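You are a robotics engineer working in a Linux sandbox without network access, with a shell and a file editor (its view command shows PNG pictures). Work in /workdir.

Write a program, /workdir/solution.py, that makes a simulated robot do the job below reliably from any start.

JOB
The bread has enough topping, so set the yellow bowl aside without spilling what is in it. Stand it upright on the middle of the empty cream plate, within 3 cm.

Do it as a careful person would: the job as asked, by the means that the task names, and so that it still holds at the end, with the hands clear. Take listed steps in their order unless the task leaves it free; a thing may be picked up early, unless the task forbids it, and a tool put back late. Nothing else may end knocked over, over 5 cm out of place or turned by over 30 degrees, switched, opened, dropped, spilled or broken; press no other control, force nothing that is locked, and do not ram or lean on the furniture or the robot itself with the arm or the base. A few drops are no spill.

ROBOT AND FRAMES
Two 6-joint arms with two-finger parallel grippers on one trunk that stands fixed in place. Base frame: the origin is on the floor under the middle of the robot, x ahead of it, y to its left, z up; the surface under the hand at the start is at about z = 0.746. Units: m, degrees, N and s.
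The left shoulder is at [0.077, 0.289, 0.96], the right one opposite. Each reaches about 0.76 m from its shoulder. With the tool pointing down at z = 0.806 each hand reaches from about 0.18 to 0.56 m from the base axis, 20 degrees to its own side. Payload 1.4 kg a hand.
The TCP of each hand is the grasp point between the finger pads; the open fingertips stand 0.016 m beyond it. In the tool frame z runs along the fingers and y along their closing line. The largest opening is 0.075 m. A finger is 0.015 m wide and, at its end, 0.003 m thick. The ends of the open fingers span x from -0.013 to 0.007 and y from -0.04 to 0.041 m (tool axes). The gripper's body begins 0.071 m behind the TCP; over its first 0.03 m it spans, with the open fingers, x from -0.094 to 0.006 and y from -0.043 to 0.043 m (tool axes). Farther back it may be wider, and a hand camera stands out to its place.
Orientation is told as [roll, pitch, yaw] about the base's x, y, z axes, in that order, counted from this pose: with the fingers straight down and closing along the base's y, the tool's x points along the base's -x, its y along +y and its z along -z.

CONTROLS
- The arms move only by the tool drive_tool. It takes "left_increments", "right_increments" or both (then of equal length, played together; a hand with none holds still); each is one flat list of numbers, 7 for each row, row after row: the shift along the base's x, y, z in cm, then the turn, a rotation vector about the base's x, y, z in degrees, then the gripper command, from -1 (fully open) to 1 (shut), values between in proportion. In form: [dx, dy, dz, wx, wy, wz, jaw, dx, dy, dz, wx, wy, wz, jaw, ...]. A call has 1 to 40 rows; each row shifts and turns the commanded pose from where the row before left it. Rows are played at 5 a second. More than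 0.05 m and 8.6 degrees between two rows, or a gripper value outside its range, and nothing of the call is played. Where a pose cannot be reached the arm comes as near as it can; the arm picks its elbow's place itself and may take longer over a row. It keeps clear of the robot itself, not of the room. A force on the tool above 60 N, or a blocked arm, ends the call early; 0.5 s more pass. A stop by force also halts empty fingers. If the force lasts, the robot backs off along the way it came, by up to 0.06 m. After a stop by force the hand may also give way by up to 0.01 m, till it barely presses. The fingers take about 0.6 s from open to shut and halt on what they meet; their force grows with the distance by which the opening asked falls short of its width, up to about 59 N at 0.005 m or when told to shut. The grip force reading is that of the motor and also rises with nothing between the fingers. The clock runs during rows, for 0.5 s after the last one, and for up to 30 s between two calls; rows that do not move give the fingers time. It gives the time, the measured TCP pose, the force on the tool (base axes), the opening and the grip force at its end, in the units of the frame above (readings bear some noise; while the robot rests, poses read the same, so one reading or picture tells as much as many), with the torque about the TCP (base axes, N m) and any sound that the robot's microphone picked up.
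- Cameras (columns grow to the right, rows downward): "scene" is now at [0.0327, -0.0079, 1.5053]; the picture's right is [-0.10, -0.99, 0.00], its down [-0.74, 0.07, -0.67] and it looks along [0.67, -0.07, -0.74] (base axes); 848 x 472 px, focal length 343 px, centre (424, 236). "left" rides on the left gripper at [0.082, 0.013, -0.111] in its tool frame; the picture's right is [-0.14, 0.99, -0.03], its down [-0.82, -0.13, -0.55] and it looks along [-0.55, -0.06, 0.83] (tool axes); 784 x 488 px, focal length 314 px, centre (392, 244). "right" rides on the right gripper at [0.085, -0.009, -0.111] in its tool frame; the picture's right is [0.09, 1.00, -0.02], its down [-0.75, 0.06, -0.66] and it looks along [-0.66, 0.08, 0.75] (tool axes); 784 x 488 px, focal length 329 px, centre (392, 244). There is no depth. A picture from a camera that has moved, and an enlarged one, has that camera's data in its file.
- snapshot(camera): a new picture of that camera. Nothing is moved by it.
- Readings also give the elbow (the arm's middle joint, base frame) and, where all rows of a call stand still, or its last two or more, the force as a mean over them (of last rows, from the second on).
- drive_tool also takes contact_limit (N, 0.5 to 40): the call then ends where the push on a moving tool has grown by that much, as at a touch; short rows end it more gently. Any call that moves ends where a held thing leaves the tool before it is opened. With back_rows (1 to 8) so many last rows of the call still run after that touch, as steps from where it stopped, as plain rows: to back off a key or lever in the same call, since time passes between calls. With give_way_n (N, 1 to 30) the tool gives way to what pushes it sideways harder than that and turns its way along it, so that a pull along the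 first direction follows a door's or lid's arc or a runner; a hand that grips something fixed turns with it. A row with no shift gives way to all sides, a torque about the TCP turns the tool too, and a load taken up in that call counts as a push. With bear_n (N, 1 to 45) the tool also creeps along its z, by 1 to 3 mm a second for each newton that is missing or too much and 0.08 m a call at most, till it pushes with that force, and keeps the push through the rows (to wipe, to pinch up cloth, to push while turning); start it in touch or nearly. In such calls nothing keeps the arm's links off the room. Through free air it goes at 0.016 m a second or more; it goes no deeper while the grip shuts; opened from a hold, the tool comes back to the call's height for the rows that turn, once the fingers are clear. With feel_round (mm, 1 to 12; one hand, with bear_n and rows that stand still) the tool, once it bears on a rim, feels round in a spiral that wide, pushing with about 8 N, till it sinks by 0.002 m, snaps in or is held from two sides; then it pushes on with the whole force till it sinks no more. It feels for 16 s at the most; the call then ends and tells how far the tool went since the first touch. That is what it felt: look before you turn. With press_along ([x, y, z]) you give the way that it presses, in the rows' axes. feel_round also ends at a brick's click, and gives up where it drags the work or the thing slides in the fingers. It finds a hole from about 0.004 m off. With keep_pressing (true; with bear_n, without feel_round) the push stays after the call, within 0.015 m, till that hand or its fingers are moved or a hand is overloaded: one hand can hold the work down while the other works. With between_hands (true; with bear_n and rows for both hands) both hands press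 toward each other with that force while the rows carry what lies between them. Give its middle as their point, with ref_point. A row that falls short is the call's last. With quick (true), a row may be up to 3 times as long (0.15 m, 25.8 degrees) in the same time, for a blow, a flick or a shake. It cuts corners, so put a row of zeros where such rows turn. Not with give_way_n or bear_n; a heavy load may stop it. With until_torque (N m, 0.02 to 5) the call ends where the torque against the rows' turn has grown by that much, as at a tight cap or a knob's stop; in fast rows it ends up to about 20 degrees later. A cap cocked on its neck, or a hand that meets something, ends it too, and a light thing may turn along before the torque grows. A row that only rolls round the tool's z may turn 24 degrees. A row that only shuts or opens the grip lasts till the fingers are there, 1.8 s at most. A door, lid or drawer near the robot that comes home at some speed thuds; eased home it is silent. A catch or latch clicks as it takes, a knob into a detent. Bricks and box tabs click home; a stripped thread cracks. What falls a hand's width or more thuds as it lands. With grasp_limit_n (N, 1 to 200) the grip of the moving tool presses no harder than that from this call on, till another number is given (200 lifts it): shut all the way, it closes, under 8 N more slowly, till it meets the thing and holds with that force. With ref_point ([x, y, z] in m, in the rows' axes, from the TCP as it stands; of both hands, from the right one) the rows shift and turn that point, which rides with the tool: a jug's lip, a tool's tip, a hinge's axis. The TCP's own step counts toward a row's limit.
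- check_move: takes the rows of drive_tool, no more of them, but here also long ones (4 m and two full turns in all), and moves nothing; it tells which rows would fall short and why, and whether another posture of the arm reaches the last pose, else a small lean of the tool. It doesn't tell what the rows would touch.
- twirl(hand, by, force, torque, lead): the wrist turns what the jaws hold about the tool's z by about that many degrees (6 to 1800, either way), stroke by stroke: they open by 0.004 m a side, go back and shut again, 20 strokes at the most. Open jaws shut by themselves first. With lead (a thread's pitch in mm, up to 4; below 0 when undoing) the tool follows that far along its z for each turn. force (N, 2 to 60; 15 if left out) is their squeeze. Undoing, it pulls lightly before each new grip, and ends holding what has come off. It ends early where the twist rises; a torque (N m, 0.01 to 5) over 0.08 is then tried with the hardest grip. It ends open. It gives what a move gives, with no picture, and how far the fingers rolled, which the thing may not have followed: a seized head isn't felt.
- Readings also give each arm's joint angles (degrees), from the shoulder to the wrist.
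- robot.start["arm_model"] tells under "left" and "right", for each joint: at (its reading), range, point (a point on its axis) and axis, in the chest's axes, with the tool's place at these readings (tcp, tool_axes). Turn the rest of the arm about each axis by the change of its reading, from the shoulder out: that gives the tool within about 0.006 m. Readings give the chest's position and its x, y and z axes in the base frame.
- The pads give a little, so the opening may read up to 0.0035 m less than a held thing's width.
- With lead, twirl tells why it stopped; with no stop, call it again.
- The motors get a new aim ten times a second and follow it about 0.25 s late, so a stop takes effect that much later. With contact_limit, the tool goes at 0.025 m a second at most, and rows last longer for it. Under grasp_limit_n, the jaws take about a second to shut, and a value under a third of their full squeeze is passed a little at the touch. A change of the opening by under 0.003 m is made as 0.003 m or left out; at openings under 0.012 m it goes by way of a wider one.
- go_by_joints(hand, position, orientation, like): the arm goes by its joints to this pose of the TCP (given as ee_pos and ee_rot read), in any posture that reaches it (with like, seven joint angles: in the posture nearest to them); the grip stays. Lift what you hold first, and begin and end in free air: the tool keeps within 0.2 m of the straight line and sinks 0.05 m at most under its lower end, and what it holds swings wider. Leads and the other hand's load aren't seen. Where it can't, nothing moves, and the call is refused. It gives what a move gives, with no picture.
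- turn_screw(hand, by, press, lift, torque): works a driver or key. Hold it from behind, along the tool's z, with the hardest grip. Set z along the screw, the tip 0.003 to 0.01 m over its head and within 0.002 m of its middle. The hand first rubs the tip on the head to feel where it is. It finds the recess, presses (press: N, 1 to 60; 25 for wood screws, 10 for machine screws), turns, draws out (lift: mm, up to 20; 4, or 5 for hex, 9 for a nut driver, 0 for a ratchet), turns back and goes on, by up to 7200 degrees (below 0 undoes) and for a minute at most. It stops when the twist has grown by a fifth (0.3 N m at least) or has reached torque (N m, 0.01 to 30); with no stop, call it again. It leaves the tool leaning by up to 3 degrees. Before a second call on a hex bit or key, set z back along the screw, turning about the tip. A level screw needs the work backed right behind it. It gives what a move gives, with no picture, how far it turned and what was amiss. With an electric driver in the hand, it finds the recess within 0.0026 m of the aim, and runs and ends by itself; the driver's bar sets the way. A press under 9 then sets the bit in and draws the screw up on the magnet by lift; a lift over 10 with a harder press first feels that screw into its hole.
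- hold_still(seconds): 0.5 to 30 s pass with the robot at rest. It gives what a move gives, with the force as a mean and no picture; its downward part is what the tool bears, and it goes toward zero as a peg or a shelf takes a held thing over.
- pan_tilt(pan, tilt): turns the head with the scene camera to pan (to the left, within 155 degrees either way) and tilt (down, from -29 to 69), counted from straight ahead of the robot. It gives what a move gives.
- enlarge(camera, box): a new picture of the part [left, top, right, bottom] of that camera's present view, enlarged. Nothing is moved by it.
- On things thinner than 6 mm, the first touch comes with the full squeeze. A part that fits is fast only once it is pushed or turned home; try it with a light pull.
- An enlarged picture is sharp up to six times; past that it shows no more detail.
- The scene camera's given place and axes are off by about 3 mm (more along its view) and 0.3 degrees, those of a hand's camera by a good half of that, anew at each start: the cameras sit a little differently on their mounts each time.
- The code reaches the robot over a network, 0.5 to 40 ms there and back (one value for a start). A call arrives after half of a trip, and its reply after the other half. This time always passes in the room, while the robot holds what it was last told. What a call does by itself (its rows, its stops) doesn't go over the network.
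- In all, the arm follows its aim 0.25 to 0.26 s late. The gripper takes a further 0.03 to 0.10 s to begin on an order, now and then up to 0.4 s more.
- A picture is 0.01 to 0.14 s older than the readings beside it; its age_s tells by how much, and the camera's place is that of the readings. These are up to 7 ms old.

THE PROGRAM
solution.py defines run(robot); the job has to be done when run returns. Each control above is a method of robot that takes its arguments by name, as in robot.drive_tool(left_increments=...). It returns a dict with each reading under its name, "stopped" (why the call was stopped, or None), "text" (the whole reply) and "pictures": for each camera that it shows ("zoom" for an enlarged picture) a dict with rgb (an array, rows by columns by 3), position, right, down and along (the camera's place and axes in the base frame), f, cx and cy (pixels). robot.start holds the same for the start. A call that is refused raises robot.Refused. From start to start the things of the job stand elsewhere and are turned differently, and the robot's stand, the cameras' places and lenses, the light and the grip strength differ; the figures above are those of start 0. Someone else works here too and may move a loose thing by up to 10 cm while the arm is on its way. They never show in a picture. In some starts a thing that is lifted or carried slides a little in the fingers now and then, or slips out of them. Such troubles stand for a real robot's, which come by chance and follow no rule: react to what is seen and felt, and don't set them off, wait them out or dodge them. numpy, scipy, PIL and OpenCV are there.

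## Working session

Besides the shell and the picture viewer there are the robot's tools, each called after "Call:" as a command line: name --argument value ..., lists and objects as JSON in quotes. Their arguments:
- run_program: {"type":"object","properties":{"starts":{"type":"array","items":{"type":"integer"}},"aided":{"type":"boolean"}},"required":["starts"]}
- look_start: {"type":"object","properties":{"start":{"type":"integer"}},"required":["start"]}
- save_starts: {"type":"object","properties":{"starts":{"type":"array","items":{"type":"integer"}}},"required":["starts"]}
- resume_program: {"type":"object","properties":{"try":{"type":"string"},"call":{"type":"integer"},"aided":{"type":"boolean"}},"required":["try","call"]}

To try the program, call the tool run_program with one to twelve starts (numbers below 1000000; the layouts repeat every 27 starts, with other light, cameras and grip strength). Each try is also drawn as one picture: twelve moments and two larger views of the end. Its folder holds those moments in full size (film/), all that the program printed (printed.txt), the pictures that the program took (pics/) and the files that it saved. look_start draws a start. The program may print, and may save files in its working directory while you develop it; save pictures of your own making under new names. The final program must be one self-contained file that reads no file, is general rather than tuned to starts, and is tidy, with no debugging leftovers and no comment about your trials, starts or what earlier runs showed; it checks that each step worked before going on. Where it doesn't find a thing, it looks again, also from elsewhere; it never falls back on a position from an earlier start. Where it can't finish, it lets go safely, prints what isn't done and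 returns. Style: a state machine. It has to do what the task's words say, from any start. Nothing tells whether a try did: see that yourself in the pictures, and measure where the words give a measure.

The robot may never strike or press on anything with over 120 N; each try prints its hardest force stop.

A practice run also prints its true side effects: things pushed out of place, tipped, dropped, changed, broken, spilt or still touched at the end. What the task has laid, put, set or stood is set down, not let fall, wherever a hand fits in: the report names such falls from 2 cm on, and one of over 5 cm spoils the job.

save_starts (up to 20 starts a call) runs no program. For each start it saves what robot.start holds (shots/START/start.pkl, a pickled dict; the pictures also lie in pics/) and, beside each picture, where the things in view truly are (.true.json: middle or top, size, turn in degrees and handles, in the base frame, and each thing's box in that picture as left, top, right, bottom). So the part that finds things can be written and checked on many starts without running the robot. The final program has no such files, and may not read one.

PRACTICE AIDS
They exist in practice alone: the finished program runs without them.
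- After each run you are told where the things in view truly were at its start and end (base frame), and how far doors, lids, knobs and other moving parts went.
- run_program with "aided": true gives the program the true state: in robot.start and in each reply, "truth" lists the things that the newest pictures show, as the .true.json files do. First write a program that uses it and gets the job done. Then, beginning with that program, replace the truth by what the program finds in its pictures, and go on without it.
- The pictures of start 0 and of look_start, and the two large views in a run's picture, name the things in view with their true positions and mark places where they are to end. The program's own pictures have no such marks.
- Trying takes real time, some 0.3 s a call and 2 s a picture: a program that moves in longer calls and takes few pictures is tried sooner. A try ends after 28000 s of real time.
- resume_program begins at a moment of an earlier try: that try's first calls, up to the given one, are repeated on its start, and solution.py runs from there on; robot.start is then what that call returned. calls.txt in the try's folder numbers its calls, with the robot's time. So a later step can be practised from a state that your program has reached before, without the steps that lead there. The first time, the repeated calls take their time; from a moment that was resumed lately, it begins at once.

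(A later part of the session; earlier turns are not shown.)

```bash
cd /workdir && cat dev/build.sh && wc -l dev/p*.py && cat dev/p1_vision.py
```

```text
#!/bin/bash
cd /workdir; cat dev/p1_vision.py dev/p2_arm.py dev/p3_job.py > dev/final.py
if [ "$1" = dev ]; then cat dev/final.py dev/p4_dev.py $2 > solution.py; else cp dev/final.py solution.py; fi
python3 -m py_compile solution.py
  304 dev/p1_vision.py
  184 dev/p2_arm.py
  327 dev/p3_job.py
   54 dev/p4_dev.py
   26 dev/prof.py
   34 dev/prof2.py
  929 total
"""Stand the yellow bowl upright on the middle of the empty cream plate.

The head camera finds both dishes. One hand pinches the bowl's wall at the rim, guided by its
own camera, carries it low and level, and lowers it until it rests. Where no single hand reaches
both places, the bowl is set down half way and the other hand takes over.
Lengths are in metres; angles are in degrees unless they are joint vectors.
"""
from dataclasses import dataclass

import cv2
import numpy as np
from scipy.optimize import least_squares
from scipy.spatial.transform import Rotation

UP = np.array([0.0, 0.0, 1.0])

# The dishes as stacks of rings: (depth under the rim, radius).
BOWL_RINGS = np.array([(0.001, 0.0605), (0.012, 0.0575), (0.020, 0.0555), (0.028, 0.053),
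                       (0.035, 0.0495), (0.041, 0.0445), (0.046, 0.0355)])
PLATE_RINGS = np.array([(0.001, 0.075), (0.004, 0.074)])
BOWL_RADIUS, BOWL_HEIGHT, BOWL_FOOT = 0.060, 0.050, 0.033
PLATE_RADIUS, PLATE_HEIGHT, PLATE_FLOOR = 0.075, 0.019, 0.010
WALL_RADIUS, WALL_SLOPE = 0.056, 11.0  # just under the bowl's rim; the slope is from the vertical
NOMINAL_TABLE = 0.75  # only seeds the search; the height is measured


def unit(v):
    return v / np.linalg.norm(v)


def flat(v):
    return np.array([v[0], v[1], 0.0])


def apart(a, b):
    """Horizontal distance."""
    return float(np.hypot(a[0] - b[0], a[1] - b[1]))


def turn(rotation_vector):
    return Rotation.from_rotvec(rotation_vector, degrees=True).as_matrix()


def turn_between(start, end):
    return Rotation.from_matrix(end @ start.T).as_rotvec(degrees=True)


def swing_onto(a, b):
    """The shortest turn that takes unit vector a to b, as a rotation vector."""
    cross = np.cross(a, b)
    sine = np.linalg.norm(cross)
    return cross / max(sine, 1e-9) * np.degrees(np.arctan2(sine, a @ b))


def capped(v, limit):
    return v * min(1.0, limit / max(np.linalg.norm(v), 1e-9))


# ---------------------------------------------------------------- seeing

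@dataclass
class Dish:
    rim: np.ndarray       # middle of the rim
    axis: np.ndarray      # from the foot to the rim
    showing: float = 0.0  # share of the outline that nothing hides
    seen: float = 0.0     # share of the outline that edges confirm

    @property
    def tilt(self):
        return float(np.linalg.norm(swing_onto(self.axis, UP)))


class View:
    """A picture with its camera."""

    def __init__(self, picture):
        self.origin = np.array(picture["position"], float)
        self.axes = np.array([picture["right"], picture["down"], picture["along"]], float)
        self.focal = picture["f"]
        self.centre = np.array([picture["cx"], picture["cy"]]) - 0.5
        self.rgb = cv2.GaussianBlur(np.asarray(picture["rgb"], np.float32), (0, 0), 0.8)
        self.size = np.array(self.rgb.shape[1::-1])
        warm = self.rgb[..., :2].mean(axis=2)
        self.yellowness = (warm - self.rgb[..., 2]) / (warm + 12)
        self.log_rgb = np.log(self.rgb + 12)
        self.white = np.percentile(self.rgb[::4, ::4].mean(axis=2), 85)
        self.free = np.zeros(self.yellowness.shape, np.uint8)
        self.free[2:-2, 2:-2] = 1

    def project(self, points):
        local = (points - self.origin) @ self.axes.T
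        return self.centre + self.focal * local[..., :2] / np.maximum(local[..., 2:], 0.01)

    def ray(self, pixel):
        return unit(np.append((pixel - self.centre) / self.focal, 1.0) @ self.axes)

    def on_level(self, pixel, z):
        ray = self.ray(pixel)
        return self.origin + ray * (z - self.origin[2]) / min(ray[2], -0.05)

    def scale(self, point):
        """Pixels per metre at a point."""
        return self.focal / max((point - self.origin) @ self.axes[2], 0.03)

    def hide(self, pixels, margin):
        """Disregard the convex patch round these pixels from now on."""
        hull = cv2.convexHull(np.clip(pixels, -5000, 5000).round().astype(np.int32))
        cv2.fillConvexPoly(self.free, hull, 0)
        cv2.polylines(self.free, [hull], True, 0, 2 * margin)

    def shows(self, pixels):
        index = np.clip(pixels, 0, self.size - 1).round().astype(int)
        return self.free[index[..., 1], index[..., 0]] > 0

    @staticmethod
    def sample(layer, pixels):
        pixels = np.clip(pixels, -10, 10000).astype(np.float32)
        return cv2.remap(layer, pixels[..., 0], pixels[..., 1], cv2.INTER_LINEAR,
                         borderMode=cv2.BORDER_REPLICATE)


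def circle(count):
    angles = np.linspace(0, 2 * np.pi, count, endpoint=False)
    return np.column_stack([np.cos(angles), np.sin(angles)])


RING = circle(180)
NORMALS = circle(90)
CREAM = np.array([1.0, 0.0, -0.6], np.float32)  # weights of log red, green and blue


def outline(view, rings, dish):
    """For each of NORMALS, the pixel at which the dish's outline faces that way."""
    across = unit(np.cross(dish.axis, [1.0, 0.0, 0.0]))
    spokes = RING @ np.array([across, np.cross(dish.axis, across)])
    points = dish.rim - rings[:, :1, None] * dish.axis + rings[:, 1:, None] * spokes
    pixels = view.project(points.reshape(-1, 3))
    return pixels[(pixels @ NORMALS.T).argmax(axis=0)]


@dataclass
class Fit:
    """Fits a dish's outline to a picture. What is known beforehand steadies height and tilt."""
    view: View
    rings: np.ndarray
    prior: Dish
    height_doubt: float
    tilt_doubt: float
    pinched_at: np.ndarray = None  # a point that lies in the wall

    def to_edges(self, dish, edges, valid, tolerance):
        def build(x):
            return Dish(x[:3] / 1000, unit(self.prior.axis + np.radians(flat(x[3:]))))

        def misses(trial):
            # Where the outer wall shows, an edge is either the rim's or the wall's.
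            rim, wall = (((outline(self.view, rings, trial) - edges) * NORMALS).sum(axis=1)
                         for rings in (self.rings[:1], self.rings))
            return np.where(np.abs(rim) < np.abs(wall), rim, wall)[valid] / tolerance

        def residuals(x):
            trial = build(x)
            miss = misses(trial)
            known = [*(x[3:] / self.tilt_doubt), (trial.rim[2] - self.prior.rim[2]) / self.height_doubt]
            if self.pinched_at is not None:
                radius = np.linalg.norm(np.cross(self.pinched_at - trial.rim, trial.axis))
                known.append((radius - WALL_RADIUS) / 0.001)
            return np.append(np.sign(miss) * np.sqrt(np.log1p(miss ** 2)), known)

        lean = np.degrees(dish.axis * self.prior.axis[2] / dish.axis[2] - self.prior.axis)[:2]
        found = build(least_squares(residuals, np.append(dish.rim * 1000, lean), max_nfev=15, ftol=1e-3).x)
        found.seen = float((np.abs(misses(found)) < 1.5).sum() / len(NORMALS))
        found.showing = float(self.view.shows(outline(self.view, self.rings, found)).mean())
        return found

    def trace(self, dish, edge_strength, reach, wanted=True):
        """Seek the strongest edges within reach across the outline, and fit to them."""
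        view = self.view
        half = max(reach * view.scale(dish.rim), 2.5)
        offsets = np.arange(-half, half, 0.5)
        lines = outline(view, self.rings, dish)[:, None] + offsets[:, None] * NORMALS[:, None]
        inner, outer = lines - 1.5 * NORMALS[:, None], lines + 1.5 * NORMALS[:, None]
        strength = edge_strength(view, inner, outer) * view.shows(outer) * view.shows(inner)
        valid = (strength.max(axis=1) > 1) & wanted
        if valid.sum() < 10:
            return Dish(dish.rim, dish.axis)
        edges = lines[np.arange(len(lines)), strength.argmax(axis=1)]
        return self.to_edges(dish, edges, valid, max(0.8, 0.2 * half))


def bowl_edge(view, inner, outer):
    """Over 1 at a sharp edge where yellow ends, unless it ends at the dark contents."""
    step = view.sample(view.log_rgb, inner) - view.sample(view.log_rgb, outer)
    within, beyond = 1.5 * inner - 0.5 * outer, 1.4 * outer - 0.4 * inner
    inside, outside = view.sample(view.yellowness, within), view.sample(view.yellowness, beyond)
    ending = np.clip((inside - outside) / 0.08, 0, 1) * np.clip((0.45 - outside) / 0.2, 0, 1)
    pale = view.sample(view.rgb, beyond).mean(axis=-1) > 0.3 * view.white
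    return np.abs(step).max(axis=-1) * ending * pale / 0.10


def plate_edge(view, inner, outer):
    """Over 1 at a sharp edge that is lighter or warmer on its inside."""
    return (view.sample(view.log_rgb, inner) - view.sample(view.log_rgb, outer)) @ CREAM / 0.035


def filled(view, rings, dish):
    mask = np.zeros(view.yellowness.shape, np.uint8)
    corners = np.clip(outline(view, rings, dish), -5000, 5000)
    return cv2.fillConvexPoly(mask, corners.round().astype(np.int32), 1) > 0


def bare_rim(view, bowl):
    """Which of NORMALS meet the rim itself, not the outer wall, which mirrors the table."""
    gap = outline(view, BOWL_RINGS, bowl) - outline(view, BOWL_RINGS[:1], bowl)
    return (gap * NORMALS).sum(axis=1) < 0.01


def find_bowl(view, expected, within, height_doubt=0.03, tilt_doubt=15.0, pinched_at=None):
    """The yellow patch that best fits the bowl's shape within some distance of where expected."""
    yellow = (view.yellowness > 0.45).astype(np.uint8)
    _, labels, stats, middles = cv2.connectedComponentsWithStats(yellow)
    rough = Fit(view, BOWL_RINGS, expected, height_doubt, tilt_doubt / 3, pinched_at)
    fine = Fit(view, BOWL_RINGS, expected, height_doubt, tilt_doubt, pinched_at)
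    found = []
    for label in 1 + np.argsort(-stats[1:, cv2.CC_STAT_AREA])[:4]:
        bowl = Dish(view.on_level(middles[label], expected.rim[2]), expected.axis)
        radius = BOWL_RADIUS * view.scale(bowl.rim)
        if (apart(bowl.rim, expected.rim) > within + BOWL_RADIUS
                or stats[label, cv2.CC_STAT_AREA] < max(0.5 * radius ** 2, 60)):
            continue
        hull = cv2.convexHull(cv2.findNonZero((labels == label).astype(np.uint8))).reshape(-1, 2)
        edges = hull[(hull @ NORMALS.T).argmax(axis=0)] + NORMALS
        bowl = rough.to_edges(bowl, edges, view.shows(edges), 0.3 * radius)
        bowl = rough.to_edges(bowl, edges, view.shows(edges) & bare_rim(view, bowl), 0.04 * radius)
        bowl = fine.trace(bowl, bowl_edge, 0.008, bare_rim(view, bowl))
        for reach in (0.005, 0.003):
            bowl = fine.trace(bowl, bowl_edge, reach)
        if (bowl.seen > 0.4 and apart(bowl.rim, expected.rim) < within
                and yellow[filled(view, BOWL_RINGS, bowl)].mean() > 0.3):
            found.append(bowl)
    return max(found, key=lambda bowl: bowl.seen, default=None)


def find_heap(view, bowl):
    """The way from the bowl's middle to where its contents lie thickest."""
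    dark = (view.rgb[..., 0] < 0.3 * view.white) & (view.yellowness < 0.5)
    dark &= filled(view, BOWL_RINGS[:1] * 0.92, bowl)
    density = cv2.GaussianBlur(dark.astype(np.float32), (0, 0), 0.007 * view.scale(bowl.rim))
    thickest = np.array(cv2.minMaxLoc(density)[3])
    return flat(view.on_level(thickest, bowl.rim[2] - 0.6 * BOWL_HEIGHT) - bowl.rim) * dark.any()


def level_grid(middle, half, step):
    ticks = np.arange(-half, half + step / 2, step)
    x, y = np.meshgrid(ticks, ticks, indexing="ij")
    return middle + np.stack([x, y, np.zeros_like(x)], axis=-1)


def ring_candidates(view, middle, within, count, step=0.002):
    """Middles of plate-sized rings of edges on the level of `middle`, the likeliest first."""
    grid = level_grid(middle, within + PLATE_RADIUS + 0.01, step)
    pixels = view.project(grid)
    top = cv2.GaussianBlur(view.sample(view.log_rgb, pixels) @ CREAM, (0, 0), 0.7)
    usable = cv2.erode(view.shows(pixels).astype(np.uint8), np.ones((3, 3), np.uint8))
    slopes = np.gradient(top)
    weight = usable / np.maximum(np.hypot(*slopes), 0.03)
    spokes = level_grid(np.zeros(3), PLATE_RADIUS + 0.009, step)
    length = np.linalg.norm(spokes, axis=2) + 1e-9
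    band = np.exp(-0.5 * ((length - PLATE_RADIUS) / 0.002) ** 2)
    inward = -spokes * (band / band.sum() / length)[..., None]
    score = sum(cv2.filter2D((slope * weight).astype(np.float32), -1, inward[..., k])
                for k, slope in enumerate(slopes))
    score[np.linalg.norm(grid - middle, axis=2) > within] = 0
    peaks = (score == cv2.dilate(score, np.ones((9, 9), np.uint8))) & (score > 0.04)
    return grid[peaks][np.argsort(-score[peaks])[:count]]


def bare_share(view, plate):
    """Share of the plate's visible floor that is pale and no bluer than the table round it."""
    def colours(radii):
        spokes = np.column_stack([RING, np.zeros(len(RING))])
        pixels = view.project(plate.rim + PLATE_RADIUS * radii[:, None, None] * spokes)
        free = view.shows(pixels)
        return view.sample(view.rgb, pixels).mean(axis=-1)[free], view.sample(view.yellowness, pixels)[free]

    light, warmth = colours(np.sqrt(np.linspace(0.02, 0.75, 12)))
    table_light, table_warmth = colours(np.linspace(1.3, 1.9, 5))
    if min(len(light), len(table_light)) < 50:
        return 0.0
    return float(np.mean((light > 0.5 * np.percentile(table_light, 70))
                         & (warmth > np.median(table_warmth) - 0.03)))


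def plate_rims(view, expected, within, height_doubt, tilt_doubt):
    """Plate-sized rims near where expected, the best confirmed first."""
    fit = Fit(view, PLATE_RINGS, expected, height_doubt, tilt_doubt)
    found = []
    for middle in ring_candidates(view, expected.rim, within, 6):
        plate = Dish(middle, UP)
        for reach in (0.008, 0.005, 0.003):
            plate = fit.trace(plate, plate_edge, reach)
        if plate.seen > max(0.15, 0.5 * plate.showing):
            found.append(plate)
    return sorted(found, key=lambda plate: -plate.seen)
```

```bash
cd /workdir && cat dev/p2_arm.py
```

```text
class Clearance:
    """How far each place on the table is from anything that the head camera sees on it."""

    STEP, HALF = 0.005, 0.6

    def __init__(self, view, middle, ignore):
        self.grid = level_grid(middle, self.HALF, self.STEP)
        pixels = view.project(self.grid)
        top = view.sample(view.log_rgb, pixels)
        busy = cv2.morphologyEx(top, cv2.MORPH_GRADIENT, np.ones((3, 3), np.uint8)).max(axis=2) > 0.3
        busy &= view.shows(pixels)
        for dish in ignore:
            busy &= np.linalg.norm((self.grid - dish.rim)[..., :2], axis=2) > PLATE_RADIUS + 0.03
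        self.distance = cv2.distanceTransform((~busy).astype(np.uint8), cv2.DIST_L2, 5) * self.STEP

    def at(self, point):
        index = np.clip((point - self.grid[0, 0])[:2] / self.STEP, 0, len(self.grid) - 1)
        return float(self.distance[tuple(index.round().astype(int))])

    def route(self, start, end):
        """Corners of a way from start to end, bent toward the robot if things stand between."""
        wanted = min(BOWL_RADIUS, self.at(start), self.at(end)) - 0.01
        routes = [[end]] + [[(start + end) / 2 - [bend, 0, 0], end] for bend in (0.05, 0.10, 0.16)]

        def room(corners):
            legs = zip([start] + corners, corners)
            return min(wanted, *(self.at(p) for a, b in legs for p in np.linspace(a, b, 30)))

        return max(routes, key=room)


# ---------------------------------------------------------------- moving

FINGERS_DOWN = np.diag([-1.0, 1.0, -1.0])
FULL_OPENING = 0.075
ROW_TIME = 0.2
FAST, CARRYING, SLOW = 0.16, 0.08, 0.04  # speeds
PARK = {"left": np.array([0.25, 0.46, 0.98]), "right": np.array([0.25, -0.48, 0.98])}


class Interrupted(Exception):
    """A move ended early."""


class Linkage:
    """An arm's kinematics, to judge what it can reach."""

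    def __init__(self, start, side):
        model = start["arm_model"][side]
        moving = [i for i, (low, high) in enumerate(model["range"]) if high > low]
        chest, chest_axes = np.array(start["chest position"]), np.array(start["chest axes"])
        self.home = np.radians(model["at"])[moving]
        self.limits = np.radians(model["range"])[moving].T
        self.points = np.array(model["point"])[moving] @ chest_axes + chest
        self.axes = np.array([unit(a) for a in np.array(model["axis"])[moving] @ chest_axes])
        self.tcp = np.array(model["tcp"]) @ chest_axes + chest
        self.tool = Rotation.from_matrix((np.array(model["tool_axes"]) @ chest_axes).T).as_matrix()
        self.base = self.points[0]
        self.span = np.linalg.norm(np.diff(self.points[1:4], axis=0), axis=1).sum()

    def forward(self, joints):
        rotation, shift, points, axes = np.eye(3), np.zeros(3), [], []
        turns = Rotation.from_rotvec(self.axes * (joints - self.home)[:, None]).as_matrix()
        for point, axis, joint_turn in zip(self.points, self.axes, turns):
            points.append(rotation @ point + shift)
            axes.append(rotation @ axis)
            shift = shift + rotation @ (point - joint_turn @ point)
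            rotation = rotation @ joint_turn
        return rotation @ self.tcp + shift, rotation @ self.tool, np.array(points), np.array(axes)

    def reaches(self, position, rotation):
        """Whether the pose is reached with some travel to spare in each joint and in the stretch."""
        spare = np.radians(4)
        joints = self.home
        for _ in range(40):
            tcp, tool, points, axes = self.forward(joints)
            miss = np.append(position - tcp, 0.2 * np.radians(turn_between(tool, rotation)))
            if np.linalg.norm(miss) < 5e-4:
                return np.linalg.norm(points[3] - points[1]) < self.span - 0.010
            jacobian = np.vstack([np.cross(axes, tcp - points).T, 0.2 * axes.T])
            step = jacobian.T @ np.linalg.solve(jacobian @ jacobian.T + 1e-4 * np.eye(6), miss)
            joints = np.clip(joints + capped(step, 0.5), self.limits[0] + spare, self.limits[1] - spare)
        return False

    def bearing(self, point):
        return np.degrees(np.arctan2(point[1] - self.base[1], point[0] - self.base[0]))


class Hand:
    """One arm with its gripper and camera. Its rotations are true ones: as read, times `skew`."""

    def __init__(self, robot, side):
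        self.robot, self.side = robot, side
        self.linkage = Linkage(robot.start, side)
        self.skew = np.eye(3)
        self.read(robot.start)
        self.aim, self.aim_rotation = self.position, self.read_rotation
        self.opening = FULL_OPENING

    def read(self, reply):
        self.position = np.array(reply[self.side + "_ee_pos"])
        angles = reply[self.side + "_ee_rot"]
        self.read_rotation = Rotation.from_euler("xyz", angles, degrees=True).as_matrix() @ FINGERS_DOWN
        self.gap = reply[self.side + "_finger_gap"]

    @property
    def rotation(self):
        return self.read_rotation @ self.skew

    def play(self, steps):
        jaw = 1 - 2 * self.opening / FULL_OPENING
        for first in range(0, len(steps), 40):
            rows = [float(value) for step in steps[first:first + 40] for value in (*step, jaw)]
            reply = self.robot.drive_tool(**{self.side + "_increments": rows})
            self.read(reply)
            if reply["stopped"]:
                self.aim, self.aim_rotation = self.position, self.read_rotation
                raise Interrupted(reply["stopped"])

    def glide(self, position, rotation=None, speed=SLOW, rest=1):
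        """Ease the commanded pose along a straight line; the tool turns as seen from the arm."""
        end_rotation = self.aim_rotation if rotation is None else rotation @ self.skew.T
        local = turn(-self.linkage.bearing(self.aim) * UP) @ self.aim_rotation
        twist = turn_between(local, turn(-self.linkage.bearing(position) * UP) @ end_rotation)
        sweep = abs(self.linkage.bearing(position) - self.linkage.bearing(self.aim))
        count = int(np.ceil(max(np.linalg.norm(position - self.aim) / (speed * ROW_TIME),
                                (np.linalg.norm(twist) + sweep) / 5.0, 1)))
        start, steps = self.aim, []
        for t in np.linspace(0, 1, count + 1)[1:]:
            share = t * t * (3 - 2 * t)
            point = start + share * (position - start)
            tool = turn(self.linkage.bearing(point) * UP) @ turn(share * twist) @ local
            steps.append(np.append(100 * (point - self.aim), turn_between(self.aim_rotation, tool)))
            self.aim, self.aim_rotation = point, tool
        self.play(steps + [np.zeros(6)] * rest)

    def trim(self, position, tolerance):
        """Make up for what friction leaves the tool short of a position."""
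        for _ in range(3):
            miss = position - self.position
            if np.linalg.norm(miss) > tolerance:
                self.glide(position + capped(self.aim + miss - position, 0.025))

    def set_opening(self, opening, rows=4):
        self.opening = opening
        self.play([np.zeros(6)] * rows)

    def reaches(self, position, rotation):
        return self.linkage.reaches(position, rotation @ self.skew.T)

    def lean_to_reach(self, position, rotation, pivot, most, rises=(0.0,)):
        """The pose leaned outward about a pivot by the least angle that brings it within reach.

        Returns position, rotation and angle, or None.
        """
        sideways = np.cross(unit(flat(pivot - self.linkage.base)), UP)
        for angle in np.arange(0.0, most + 0.1, 1.5):
            lean = turn(angle * sideways)
            leaned = pivot + lean @ (position - pivot)
            if all(self.reaches(leaned + rise * UP, lean @ rotation) for rise in rises):
                return leaned, lean @ rotation, angle
        return None

    def look(self):
        """A picture from this hand, with the gripper masked out."""
        view = View(self.robot.snapshot(camera=self.side)["pictures"][self.side])
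        correction = self.rotation @ self.read_rotation.T
        view.origin = self.position + correction @ (view.origin - self.position)
        view.axes = view.axes @ correction.T
        finger = [(x, y + self.gap / 2, z) for z, xs, thick in FINGER for x in xs for y in (0, thick)]
        for part in (finger, np.multiply(finger, (1, -1, 1)), GRIPPER_BODY):
            view.hide(view.project(self.position + np.array(part) @ self.rotation.T), 7)
        return view

    def park(self):
        if np.linalg.norm(self.position - PARK[self.side]) > 0.04:
            self.glide(PARK[self.side], FINGERS_DOWN, FAST, rest=0)


# Sections of a finger in tool axes, (z, range of x, thickness), and the corners of the body.
FINGER = [(0.017, (-0.008, 0.005), 0.003), (-0.071, (-0.094, 0.006), 0.026)]
GRIPPER_BODY = [(x, y, z) for x in (-0.094, 0.006) for y in (-0.045, 0.045) for z in (-0.071, -0.15)]
```

```bash
cd /workdir && cat dev/p3_job.py; cat dev/p4_dev.py; cat dev/rec.py
```

```text
# ---------------------------------------------------------------- the job

PINCH_DEPTH = 0.007   # of the TCP under the rim
STRADDLE = 0.036      # opening with which the fingers pass the wall
WALL_GAPS = (0.0015, 0.008)  # openings read while the wall alone is between the pads
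CARRY_HEIGHT = 0.036  # of the bowl's underside over the table: just clear of the plate's rim
SAG = 0.006           # by which a loaded hand stays under its command
LEG = 0.14            # longest stretch carried without a look at the bowl
CENTRED, ALLOWED = 0.018, 0.030
MAX_PICKS, MAX_STEPS = 8, 160


@dataclass
class Grip:
    """A way to pinch the wall on the side of the bowl that faces the arm."""
    swing: float   # lean of the fingers along the wall, which adds reach
    round: float   # place on the rim, counted from the point nearest the arm
    facing: int    # 1: the hand's camera looks to the left, -1: to the right

    def pose(self, hand, bowl):
        tilt = turn(swing_onto(UP, bowl.axis))
        frame = tilt @ turn((hand.linkage.bearing(bowl.rim) + 180 + self.facing * self.round) * UP)
        wall = np.array([[0, self.facing, 0], [self.facing, 0, 0], [0, 0, -1.0]])
        rotation = frame @ turn([0, WALL_SLOPE, 0]) @ wall @ turn([0, self.swing, 0])
        return bowl.rim + frame @ [WALL_RADIUS, 0, -PINCH_DEPTH], rotation


def foot_of(bowl):
    """The middle of the bowl's foot, at the height of its lowest point."""
    return bowl.rim - BOWL_HEIGHT * bowl.axis - BOWL_FOOT * np.sin(np.radians(bowl.tilt)) * UP


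def standing_on(place):
    return Dish(place + BOWL_HEIGHT * UP, UP)


class Job:
    """A state machine: each state is a method that returns the next one, or None at the end."""

    def __init__(self, robot):
        self.robot = robot
        self.hands = [Hand(robot, side) for side in ("left", "right")]
        self.hand = self.hands[0]
        self.head = None
        self.table = NOMINAL_TABLE
        self.bowl = self.plate = self.clearance = self.grip = None
        self.held = None      # the bowl in tool axes, while it is in the fingers
        self.place = None     # where its foot is to stand
        self.to_plate = False
        self.route = []
        self.picks = 0
        self.trouble = "it took too many steps"

    def run(self):
        state = self.survey
        for _ in range(MAX_STEPS):
            try:
                state = state()
            except (Interrupted, self.robot.Refused) as reason:
                print(f"A move ended early: {reason}")
                state = self.recover
            if state is None:
                return
        self.give_up()

    # -- looking

    def head_view(self, pan, tilt):
        if self.head != (pan, tilt):
            self.robot.pan_tilt(pan=pan, tilt=tilt)
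            self.head = (pan, tilt)
        return View(self.robot.snapshot(camera="scene")["pictures"]["scene"])

    def close_up(self, view, point):
        half = 0.13 * view.scale(point) * view.size / view.size[1]
        middle = np.clip(view.project(point), half, view.size - half)
        box = [int(value) for value in (*(middle - half), *(middle + half))]
        return View(self.robot.enlarge(camera="scene", box=box)["pictures"]["zoom"])

    def middle(self, height=0.0):
        """The middle of the area that the arms share."""
        return np.array([0.55, 0.0, self.table + height])

    def seek_bowl(self, view):
        rough = find_bowl(view, Dish(self.middle(BOWL_HEIGHT), UP), 0.6, 0.01, 3.0)
        return rough and find_bowl(self.close_up(view, rough.rim), rough, 0.08, 0.05)

    def seek_plate(self, view, bowl):
        view.hide(outline(view, BOWL_RINGS, bowl), 1)
        for rough in plate_rims(view, Dish(self.middle(PLATE_HEIGHT), UP), 0.55, 0.003, 1.0):
            if apart(rough.rim, bowl.rim) < PLATE_RADIUS + BOWL_RADIUS or bare_share(view, rough) > 0.85:
                close = self.close_up(view, rough.rim)
                close.hide(outline(close, BOWL_RINGS, bowl), 4)
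                for plate in plate_rims(close, rough, 0.04, 0.01, 1.0):
                    if plate.seen > 0.7 * plate.showing:
                        return plate
        return None

    def look_at_held(self):
        """Measure how the bowl sits in the fingers. Returns the picture, or None if it is lost."""
        hand = self.hand
        expected = Dish(hand.position + hand.rotation @ self.held.rim, hand.rotation @ self.held.axis)
        view = hand.look()
        self.bowl = find_bowl(view, expected, 0.08, 0.03, 15.0, hand.position) or expected
        if hand.gap < WALL_GAPS[0]:
            return None
        self.held = Dish((self.bowl.rim - hand.position) @ hand.rotation, self.bowl.axis @ hand.rotation)
        view.hide(outline(view, BOWL_RINGS, self.bowl), 5)
        return view

    # -- planning

    @staticmethod
    def lean_needed(hand, grip, bowl):
        position, rotation = grip.pose(hand, bowl)
        reach = hand.lean_to_reach(position, rotation, position, 18, (0.0, 0.06))
        return reach[2] if reach else np.inf

    def best_grip(self, hands, place):
        """The least lean with which a hand takes the bowl to a place, with that hand and grip."""
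        facing = 1 if place[1] > self.bowl.rim[1] - 0.05 else -1
        options = []
        for hand in hands:
            stretch = max(apart(point, hand.linkage.base) for point in (self.bowl.rim, place))
            for grip in (Grip(10, 5, facing), Grip(18, 15, facing), Grip(25, 20, facing)):
                lean = max(self.lean_needed(hand, grip, bowl) for bowl in (self.bowl, standing_on(place)))
                options.append((lean + 0.05 * grip.swing + stretch, lean, hand, grip))
        return min(options, key=lambda option: option[0])[1:]

    def plate_floor(self):
        return flat(self.plate.rim) + (self.table + PLATE_FLOOR) * UP

    def handover_place(self):
        """A free place on the table that both hands reach."""
        def merit(place):
            room = self.clearance.at(place)
            if self.plate:
                room = min(room, apart(place, self.plate.rim) - PLATE_RADIUS)
            stretch = max(apart(place, hand.linkage.base) for hand in self.hands)
            return 10 * min(room, 0.10) - 3 * max(stretch, 0.57) - 0.5 * apart(place, self.bowl.rim)

        return max(level_grid(self.middle() - [0.06, 0, 0], 0.09, 0.015).reshape(-1, 3), key=merit)

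    def carrying_pose(self, foot):
        """The tool's pose that holds the bowl as level as reach allows, its foot at a point."""
        rotation = self.grip.pose(self.hand, standing_on(foot))[1]
        rotation = turn(capped(swing_onto(rotation @ self.held.axis, UP), 25)) @ rotation
        position = foot - foot_of(Dish(rotation @ self.held.rim, rotation @ self.held.axis))
        reach = self.hand.lean_to_reach(position, rotation, foot, 21)
        return reach and (reach[0] + BOWL_FOOT * np.sin(np.radians(reach[2])) * UP, reach[1])

    # -- states

    def survey(self):
        """Clear the view, find both dishes and judge whether the job is done."""
        for hand in sorted(self.hands, key=lambda other: other is not self.hand):
            hand.park()
        for pan, tilt in ((0, 54), (0, 46), (18, 58), (-18, 58)):
            view = self.head_view(pan, tilt)
            self.bowl = self.seek_bowl(view)
            self.plate = self.bowl and self.seek_plate(view, self.bowl)
            if self.plate:
                break
        else:
            return self.fail("the cream plate" if self.bowl else "the yellow bowl" + " was not found")
        offset = apart(foot_of(self.bowl), self.plate.rim)
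        print(f"The bowl stands {100 * offset:.1f} cm from the plate's middle.")
        if self.bowl.tilt < 5:
            self.bowl.axis = UP
            if apart(self.bowl.rim, self.plate.rim) < CENTRED:
                print("Done: the bowl stands upright on the middle of the plate.")
                return None
        if self.picks == 0:
            self.table = (self.bowl.rim[2] - BOWL_HEIGHT + self.plate.rim[2] - PLATE_HEIGHT) / 2
        self.clearance = Clearance(view, self.middle(), (self.bowl, self.plate))
        return self.plan

    def plan(self):
        """Choose the hand, its grip and where it takes the bowl."""
        self.picks += 1
        if self.picks > MAX_PICKS:
            return self.fail("repeated attempts did not bring the bowl there")
        self.place, self.to_plate = self.plate_floor(), True
        lean, self.hand, self.grip = self.best_grip(self.hands, self.place)
        if lean > 5:
            half_way = self.handover_place()
            first_lean, hand, grip = self.best_grip(self.hands, half_way)
            if first_lean < lean and apart(half_way, self.bowl.rim) > 0.04:
                lean, self.hand, self.grip = first_lean, hand, grip
                self.place, self.to_plate = half_way, False
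        if np.isinf(lean):
            return self.fail("the bowl or the plate is out of reach")
        return self.approach

    def approach(self):
        """Bring the fingers down astride the wall in stages, looking at the bowl after each."""
        hand = self.hand
        hand.opening = STRADDLE
        for rise, back, speed in ((0.075, 0.03, FAST), (0.04, 0.0, SLOW), (0.0, 0.0, SLOW)):
            position, rotation = self.grip.pose(hand, self.bowl)
            reach = hand.lean_to_reach(position, rotation, position, 24, (0.0, 0.06))
            if not reach:
                return self.withdraw
            goal = position + rise * UP + back * flat(reach[1][:, 0])
            hand.glide(goal, reach[1], speed)
            hand.trim(goal, 0.02 if back else 0.004)
            seen = find_bowl(hand.look(), self.bowl, 0.15)
            if not seen or apart(seen.rim, self.bowl.rim) > (0.035 if back else 0.012):
                print("The bowl is not where it was.")
                return self.withdraw
            # The bowl's axis is known, so any lean that the hand sees in it is the hand's own.
            correction = turn(capped(swing_onto(seen.axis, self.bowl.axis), 8))
            hand.skew = hand.read_rotation.T @ correction @ hand.rotation
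            self.bowl.rim = hand.position + correction @ (seen.rim - hand.position)
        hand.trim(self.grip.pose(hand, self.bowl)[0], 0.003)
        if apart(self.bowl.rim, self.plate.rim) > PLATE_RADIUS + BOWL_RADIUS:
            self.table = self.bowl.rim[2] - BOWL_HEIGHT
        return self.pinch

    def pinch(self):
        """Shut on the wall and check that it alone is between the pads."""
        hand = self.hand
        for opening in (0.022, 0.013):
            hand.set_opening(opening, 1)
        hand.set_opening(0.0)
        self.held = Dish((self.bowl.rim - hand.position) @ hand.rotation, self.bowl.axis @ hand.rotation)
        if not self.look_at_held() or hand.gap > WALL_GAPS[1]:
            print("The fingers did not get a clean hold of the wall.")
            return self.release
        start = foot_of(self.bowl)
        self.route = [start] + self.clearance.route(start, self.place)
        return self.carry

    def carry(self):
        """Lift the bowl or take it one stretch farther, then check how it sits."""
        hand, here = self.hand, flat(foot_of(self.bowl))
        way = flat(self.route[0]) - here
        legs = np.ceil(np.linalg.norm(way) / LEG + 1e-6)
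        pose = self.carrying_pose(here + way / legs + (self.table + CARRY_HEIGHT) * UP)
        if not pose:
            return self.redirect
        hand.glide(pose[0] + SAG * UP, pose[1], CARRYING if np.linalg.norm(way) > 0.03 else SLOW)
        hand.trim(flat(hand.position) + pose[0][2] * UP, 0.007)
        if not self.look_at_held():
            return self.recover
        if legs == 1:
            self.route.pop(0)
        if self.route:
            return self.carry
        return self.align if self.to_plate else self.lower

    def align(self):
        """Check with the hand's camera that the plate lies under the bowl."""
        view = self.look_at_held()
        if not view:
            return self.recover
        rims = plate_rims(view, Dish(flat(self.place) + (self.table + PLATE_HEIGHT) * UP, UP), 0.12, 0.004, 1.5)
        return self.lower

    def redirect(self):
        return self.fail("redirect")

    def lower(self):
        """Go down in small steps until the hand no longer follows: the bowl then rests."""
        hand = self.hand
        floor = self.table + (PLATE_FLOOR if self.to_plate else 0.0)
        pose = self.carrying_pose(flat(self.place) + floor * UP)
        if not pose:
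            return self.redirect
        position, rotation = pose
        hand.glide(position + 0.012 * UP, rotation)
        if not self.look_at_held():
            return self.recover
        hand.glide(hand.aim + capped(flat(self.place - foot_of(self.bowl)), 0.01) - 0.003 * UP, rest=0)
        least_lag = hand.position[2] - hand.aim[2]
        while hand.aim[2] > position[2] - 0.03:
            hand.glide(hand.aim - 0.003 * UP, rest=0)
            lag = hand.position[2] - hand.aim[2]
            least_lag = min(least_lag, lag)
            if lag > max(least_lag, 0.0) + (0.006 if hand.position[2] < position[2] + 0.008 else 0.015):
                break
        return self.release

    def release(self):
        """Open slowly, so that the bowl settles between the fingers."""
        for opening in (0.013, 0.022, STRADDLE):
            self.hand.set_opening(opening, 2)
        self.held = None
        return self.withdraw

    def withdraw(self):
        """Rise off the bowl, with the wall kept midway between the fingers."""
        hand = self.hand
        goal = flat(hand.position) + max(hand.position[2], self.table + 0.125) * UP
        if hand.position[2] < self.table + 0.09:
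            bowl = find_bowl(hand.look(), self.bowl, 0.05)
            if bowl:
                spoke = flat(hand.position - bowl.rim)
                goal += capped(WALL_RADIUS * unit(spoke) - spoke, 0.01)
            hand.glide(flat(goal) + (hand.position[2] + 0.008) * UP, rest=0)
        reach = hand.lean_to_reach(goal, hand.rotation, goal, 15)
        hand.glide(goal, reach and reach[1], rest=0)
        return self.survey

    def recover(self):
        """After a stop or a slip, go on from what the fingers and the camera tell."""
        self.hand.read(self.robot.hold_still(seconds=1.0))
        if self.held and self.look_at_held():
            self.route = [foot_of(self.bowl)] + (self.route or [self.place])
            return self.carry
        if self.held:
            print("The bowl has slipped out of the fingers.")
            self.held = None
        return self.withdraw

    def fail(self, trouble):
        self.trouble = trouble
        return self.give_up

    def give_up(self):
        print(f"Not done: the bowl is not on the middle of the plate; {self.trouble}.")


def run(robot):
    Job(robot).run()


# ==== development wrapper
import pickle as _pk, functools as _ft
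np.set_printoptions(precision=4,suppress=True,linewidth=220)
_LOG=open('log.txt','w');_REC=[];_T={}
def _log(*a): print(*a,file=_LOG,flush=True)
def _mm(v): return (np.asarray(v)*1000).round().astype(int).tolist()
def _d(d): return 'None' if d is None else f'{_mm(d.rim)} t{d.tilt:.1f} s{d.seen:.2f}'+(f'/{d.showing:.2f}' if hasattr(d,'showing') else '')
class _Spy:
    def __init__(s,r): s._r=r;s.start=r.start;s.Refused=r.Refused;s.n=0;s.job=None
    def __getattr__(s,name):
        f=getattr(s._r,name)
        def g(**kw):
            s.n+=1;r=f(**kw)
            if name=='drive_tool':
                h=[x for x in s.job.hands if x.side+'_increments' in kw][0];k=h.side
                p=np.array(r[k+'_ee_pos'])
                extra=[l for l in r['text'].split('\n') if not l.startswith(('left','right','chest','head','time'))]
                _log(f'  #{s.n} {r["time"]} {k[0]} n{len(kw[k+"_increments"])//7} p',_mm(p),'lag',_mm(p-h.aim),'F',np.round(r[k+'_contact_force']).astype(int).tolist(),'gap',r[k+'_finger_gap'],r[k+'_grip_force'],'q',np.round(r[k+'_joint angles']).astype(int).tolist()[3:],r['stopped'] or '',*extra)
            elif name in('snapshot','enlarge'):
                _T.clear();_T.update({t['name']:t for t in r.get('truth',[]) if t['name'] in('yellow bowl','plate')})
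                _log(f'  #{s.n}',name,kw['camera'],*[f"| {n[-5:]} {_mm(t['centre'])} t{t['tilt']} y{t['yaw']}" for n,t in _T.items()])
                s.pic=list(r['pictures'].values())[0];s.cam=kw['camera']
            else: _log(f'  #{s.n}',name,kw)
            return r
        return g
def run(robot):
    spy=_Spy(robot);job=spy.job=Job(spy);G=globals()
    def wrapf(name,show):
        f=G[name]
        def g(view,*a,**k):
            import copy
            args=[(x.rim.copy(),x.axis.copy()) if isinstance(x,Dish) else x for x in a]
            r=f(view,*a,**k);_log('     ',name,show(r))
            _REC.append(dict(fn=name,n=spy.n,cam=spy.cam,state=spy.state,pic={k:(cv2.imencode('.png',v)[1] if k=='rgb' else v) for k,v in spy.pic.items()},origin=view.origin,axes=view.axes,free=cv2.imencode('.png',view.free)[1],args=args,truth=dict(_T),tcp=job.hand.position,R=job.hand.rotation,gap=job.hand.gap))
            return r
        G[name]=g
    wrapf('find_bowl',_d);wrapf('plate_rims',lambda r:' ; '.join(_d(x) for x in r[:3]))
    for name in 'survey plan approach pinch lift carry align redirect lower release withdraw recover give_up'.split():
        if hasattr(job,name):
            def mk(f,name):
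                def g():
                    spy.state=name;_log(name.upper())
                    r=f()
                    if name=='plan': _log('   PLAN',job.hand.side,job.grip,'place',_mm(job.place),job.to_plate,'table',round(job.table,4))
                    if name=='approach': _log('   SKEW',Rotation.from_matrix(job.hand.skew).as_rotvec(degrees=True).round(1),'table',round(job.table,4))
                    if job.held is not None: _log('   HELD',_mm(job.held.rim),job.held.axis.round(2),'depth',round(1000*job.held.rim@job.held.axis,1))
                    return r
                return g
            setattr(job,name,mk(getattr(job,name),name))
    if '_hook' in G: G['_hook'](job,spy)
    try: job.run()
    finally: _pk.dump(_REC,open('rec.pkl','wb'))
import sys,pickle,importlib;sys.path.insert(0,'/workdir/dev')
import numpy as np,cv2
import final as F
from PIL import Image
def load(d): return pickle.load(open(d+'/rec.pkl','rb'))
def view(r):
    p=dict(r['pic']);p['rgb']=cv2.imdecode(p['rgb'],1);v=F.View(p);v.origin=r['origin'];v.axes=r['axes'];v.free=cv2.imdecode(r['free'],0);v.raw=p['rgb'];return v
def args(r): return [F.Dish(*a) if isinstance(a,tuple) else a for a in r['args']]
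def draw(v,items,text=''):
    im=v.raw.copy()
    cs,_=cv2.findContours(v.free,cv2.RETR_LIST,cv2.CHAIN_APPROX_NONE);cv2.drawContours(im,cs,-1,(0,255,255),1)
    for rings,d,col in items:
        if d is not None:
            for p in F.outline(v,rings,d): cv2.circle(im,tuple(int(x) for x in p.round()),1,col,-1)
    cv2.putText(im,text,(5,20),0,0.6,(255,0,255),2);return im
def sheet(ims,cols=2,scale=1,fn='/tmp/m.png'):
    w,h=max(i.shape[1] for i in ims),max(i.shape[0] for i in ims)
    M=Image.new('RGB',(w*cols,h*((len(ims)+cols-1)//cols)))
    for i,im in enumerate(ims): M.paste(Image.fromarray(im),(w*(i%cols),h*(i//cols)))
    M.resize((int(M.width*scale),int(M.height*scale)),Image.LANCZOS).save(fn)
if __name__=='__main__':
    ims=[]
    for spec in sys.argv[1:]:
        d,ns=spec.split(':');R=load('/workdir/runs/'+d)
        for n in ns.split(','):
            items=[]
            for r in R:
                if r['n']==int(n):
                    v=view(r)
                    if r['fn']=='find_bowl': items.append((F.BOWL_RINGS,F.find_bowl(v,*args(r)),(255,0,0)))
                    else: items+=[(F.PLATE_RINGS,p,(0,255,0)) for p in F.plate_rims(v,*args(r))[:1]]
            ims.append(draw(v,items,d+' '+n))
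    sheet(ims,2,1 if len(ims)<=2 else 0.75)
```

```bash
cd /workdir && dev/build.sh dev && ls runs
```

```text
002_start0
003_start1
003_start10
003_start11
003_start12
003_start2
003_start3
003_start4
003_start5
003_start6
003_start7
003_start8
003_start9
004_start0
005_start4
006_start0
006_start3
006_start7
```

Call:
run_program --starts '[4,3]' --aided true

```text
start 4: the program ran to its end; ended at 68 s after 57 calls; force stops 0; side effects: none; picture: runs/007_start4/film.png
truly, at the start (base frame, m): yellow bowl middle [0.476, -0.155, 0.776], turned -175.0 degrees; plate middle [0.624, 0.153, 0.76], turned 164.0 degrees; chocolate chip middle [0.453, -0.13, 0.773], turned -110.0 degrees; chocolate chip middle [0.462, -0.119, 0.767], turned 148.0 degrees; chocolate chip middle [0.45, -0.129, 0.763], turned 6.0 degrees; chocolate chip middle [0.461, -0.135, 0.77], turned -18.0 degrees; chocolate chip middle [0.473, -0.127, 0.76], turned 90.0 degrees; chocolate chip middle [0.461, -0.139, 0.76], turned 145.0 degrees; chocolate chip middle [0.452, -0.147, 0.763], turned 71.0 degrees; chocolate chip middle [0.484, -0.127, 0.761], turned -135.0 degrees; chocolate chip middle [0.464, -0.146, 0.76], turned -117.0 degrees; chocolate chip middle [0.49, -0.138, 0.76], turned -110.0 degrees; chocolate chip middle [0.477, -0.151, 0.76], turned 97.0 degrees; chocolate chip middle [0.471, -0.162, 0.76], turned -178.0 degrees; chocolate chip middle [0.506, -0.149, 0.761], turned -118.0 degrees; chocolate chip middle [0.493, -0.163, 0.76], turned -175.0 degrees
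truly, at the end (base frame, m): yellow bowl middle [0.627, 0.15, 0.786], turned -131.0 degrees; plate middle [0.624, 0.153, 0.76], turned 164.0 degrees; pink bowl middle [0.526, 0.651, 0.776], turned -91.0 degrees
The bowl stands 34.1 cm from the plate's middle.
The bowl stands 0.5 cm from the plate's middle.
Done: the bowl stands upright on the middle of the plate.

start 3: the program ran to its end; ended at 102 s after 85 calls; force stops 0; side effects: none; picture: runs/007_start3/film.png
truly, at the start (base frame, m): yellow bowl middle [0.564, -0.134, 0.777], turned -151.0 degrees; plate middle [0.622, 0.206, 0.761], turned -67.0 degrees; chocolate chip middle [0.569, -0.112, 0.762], turned -86.0 degrees
truly, at the end (base frame, m): yellow bowl middle [0.618, 0.198, 0.787], turned -100.0 degrees; plate middle [0.623, 0.205, 0.761], turned -67.0 degrees
The bowl stands 34.5 cm from the plate's middle.
The bowl stands 31.0 cm from the plate's middle.
The bowl stands 0.7 cm from the plate's middle.
Done: the bowl stands upright on the middle of the plate.
```

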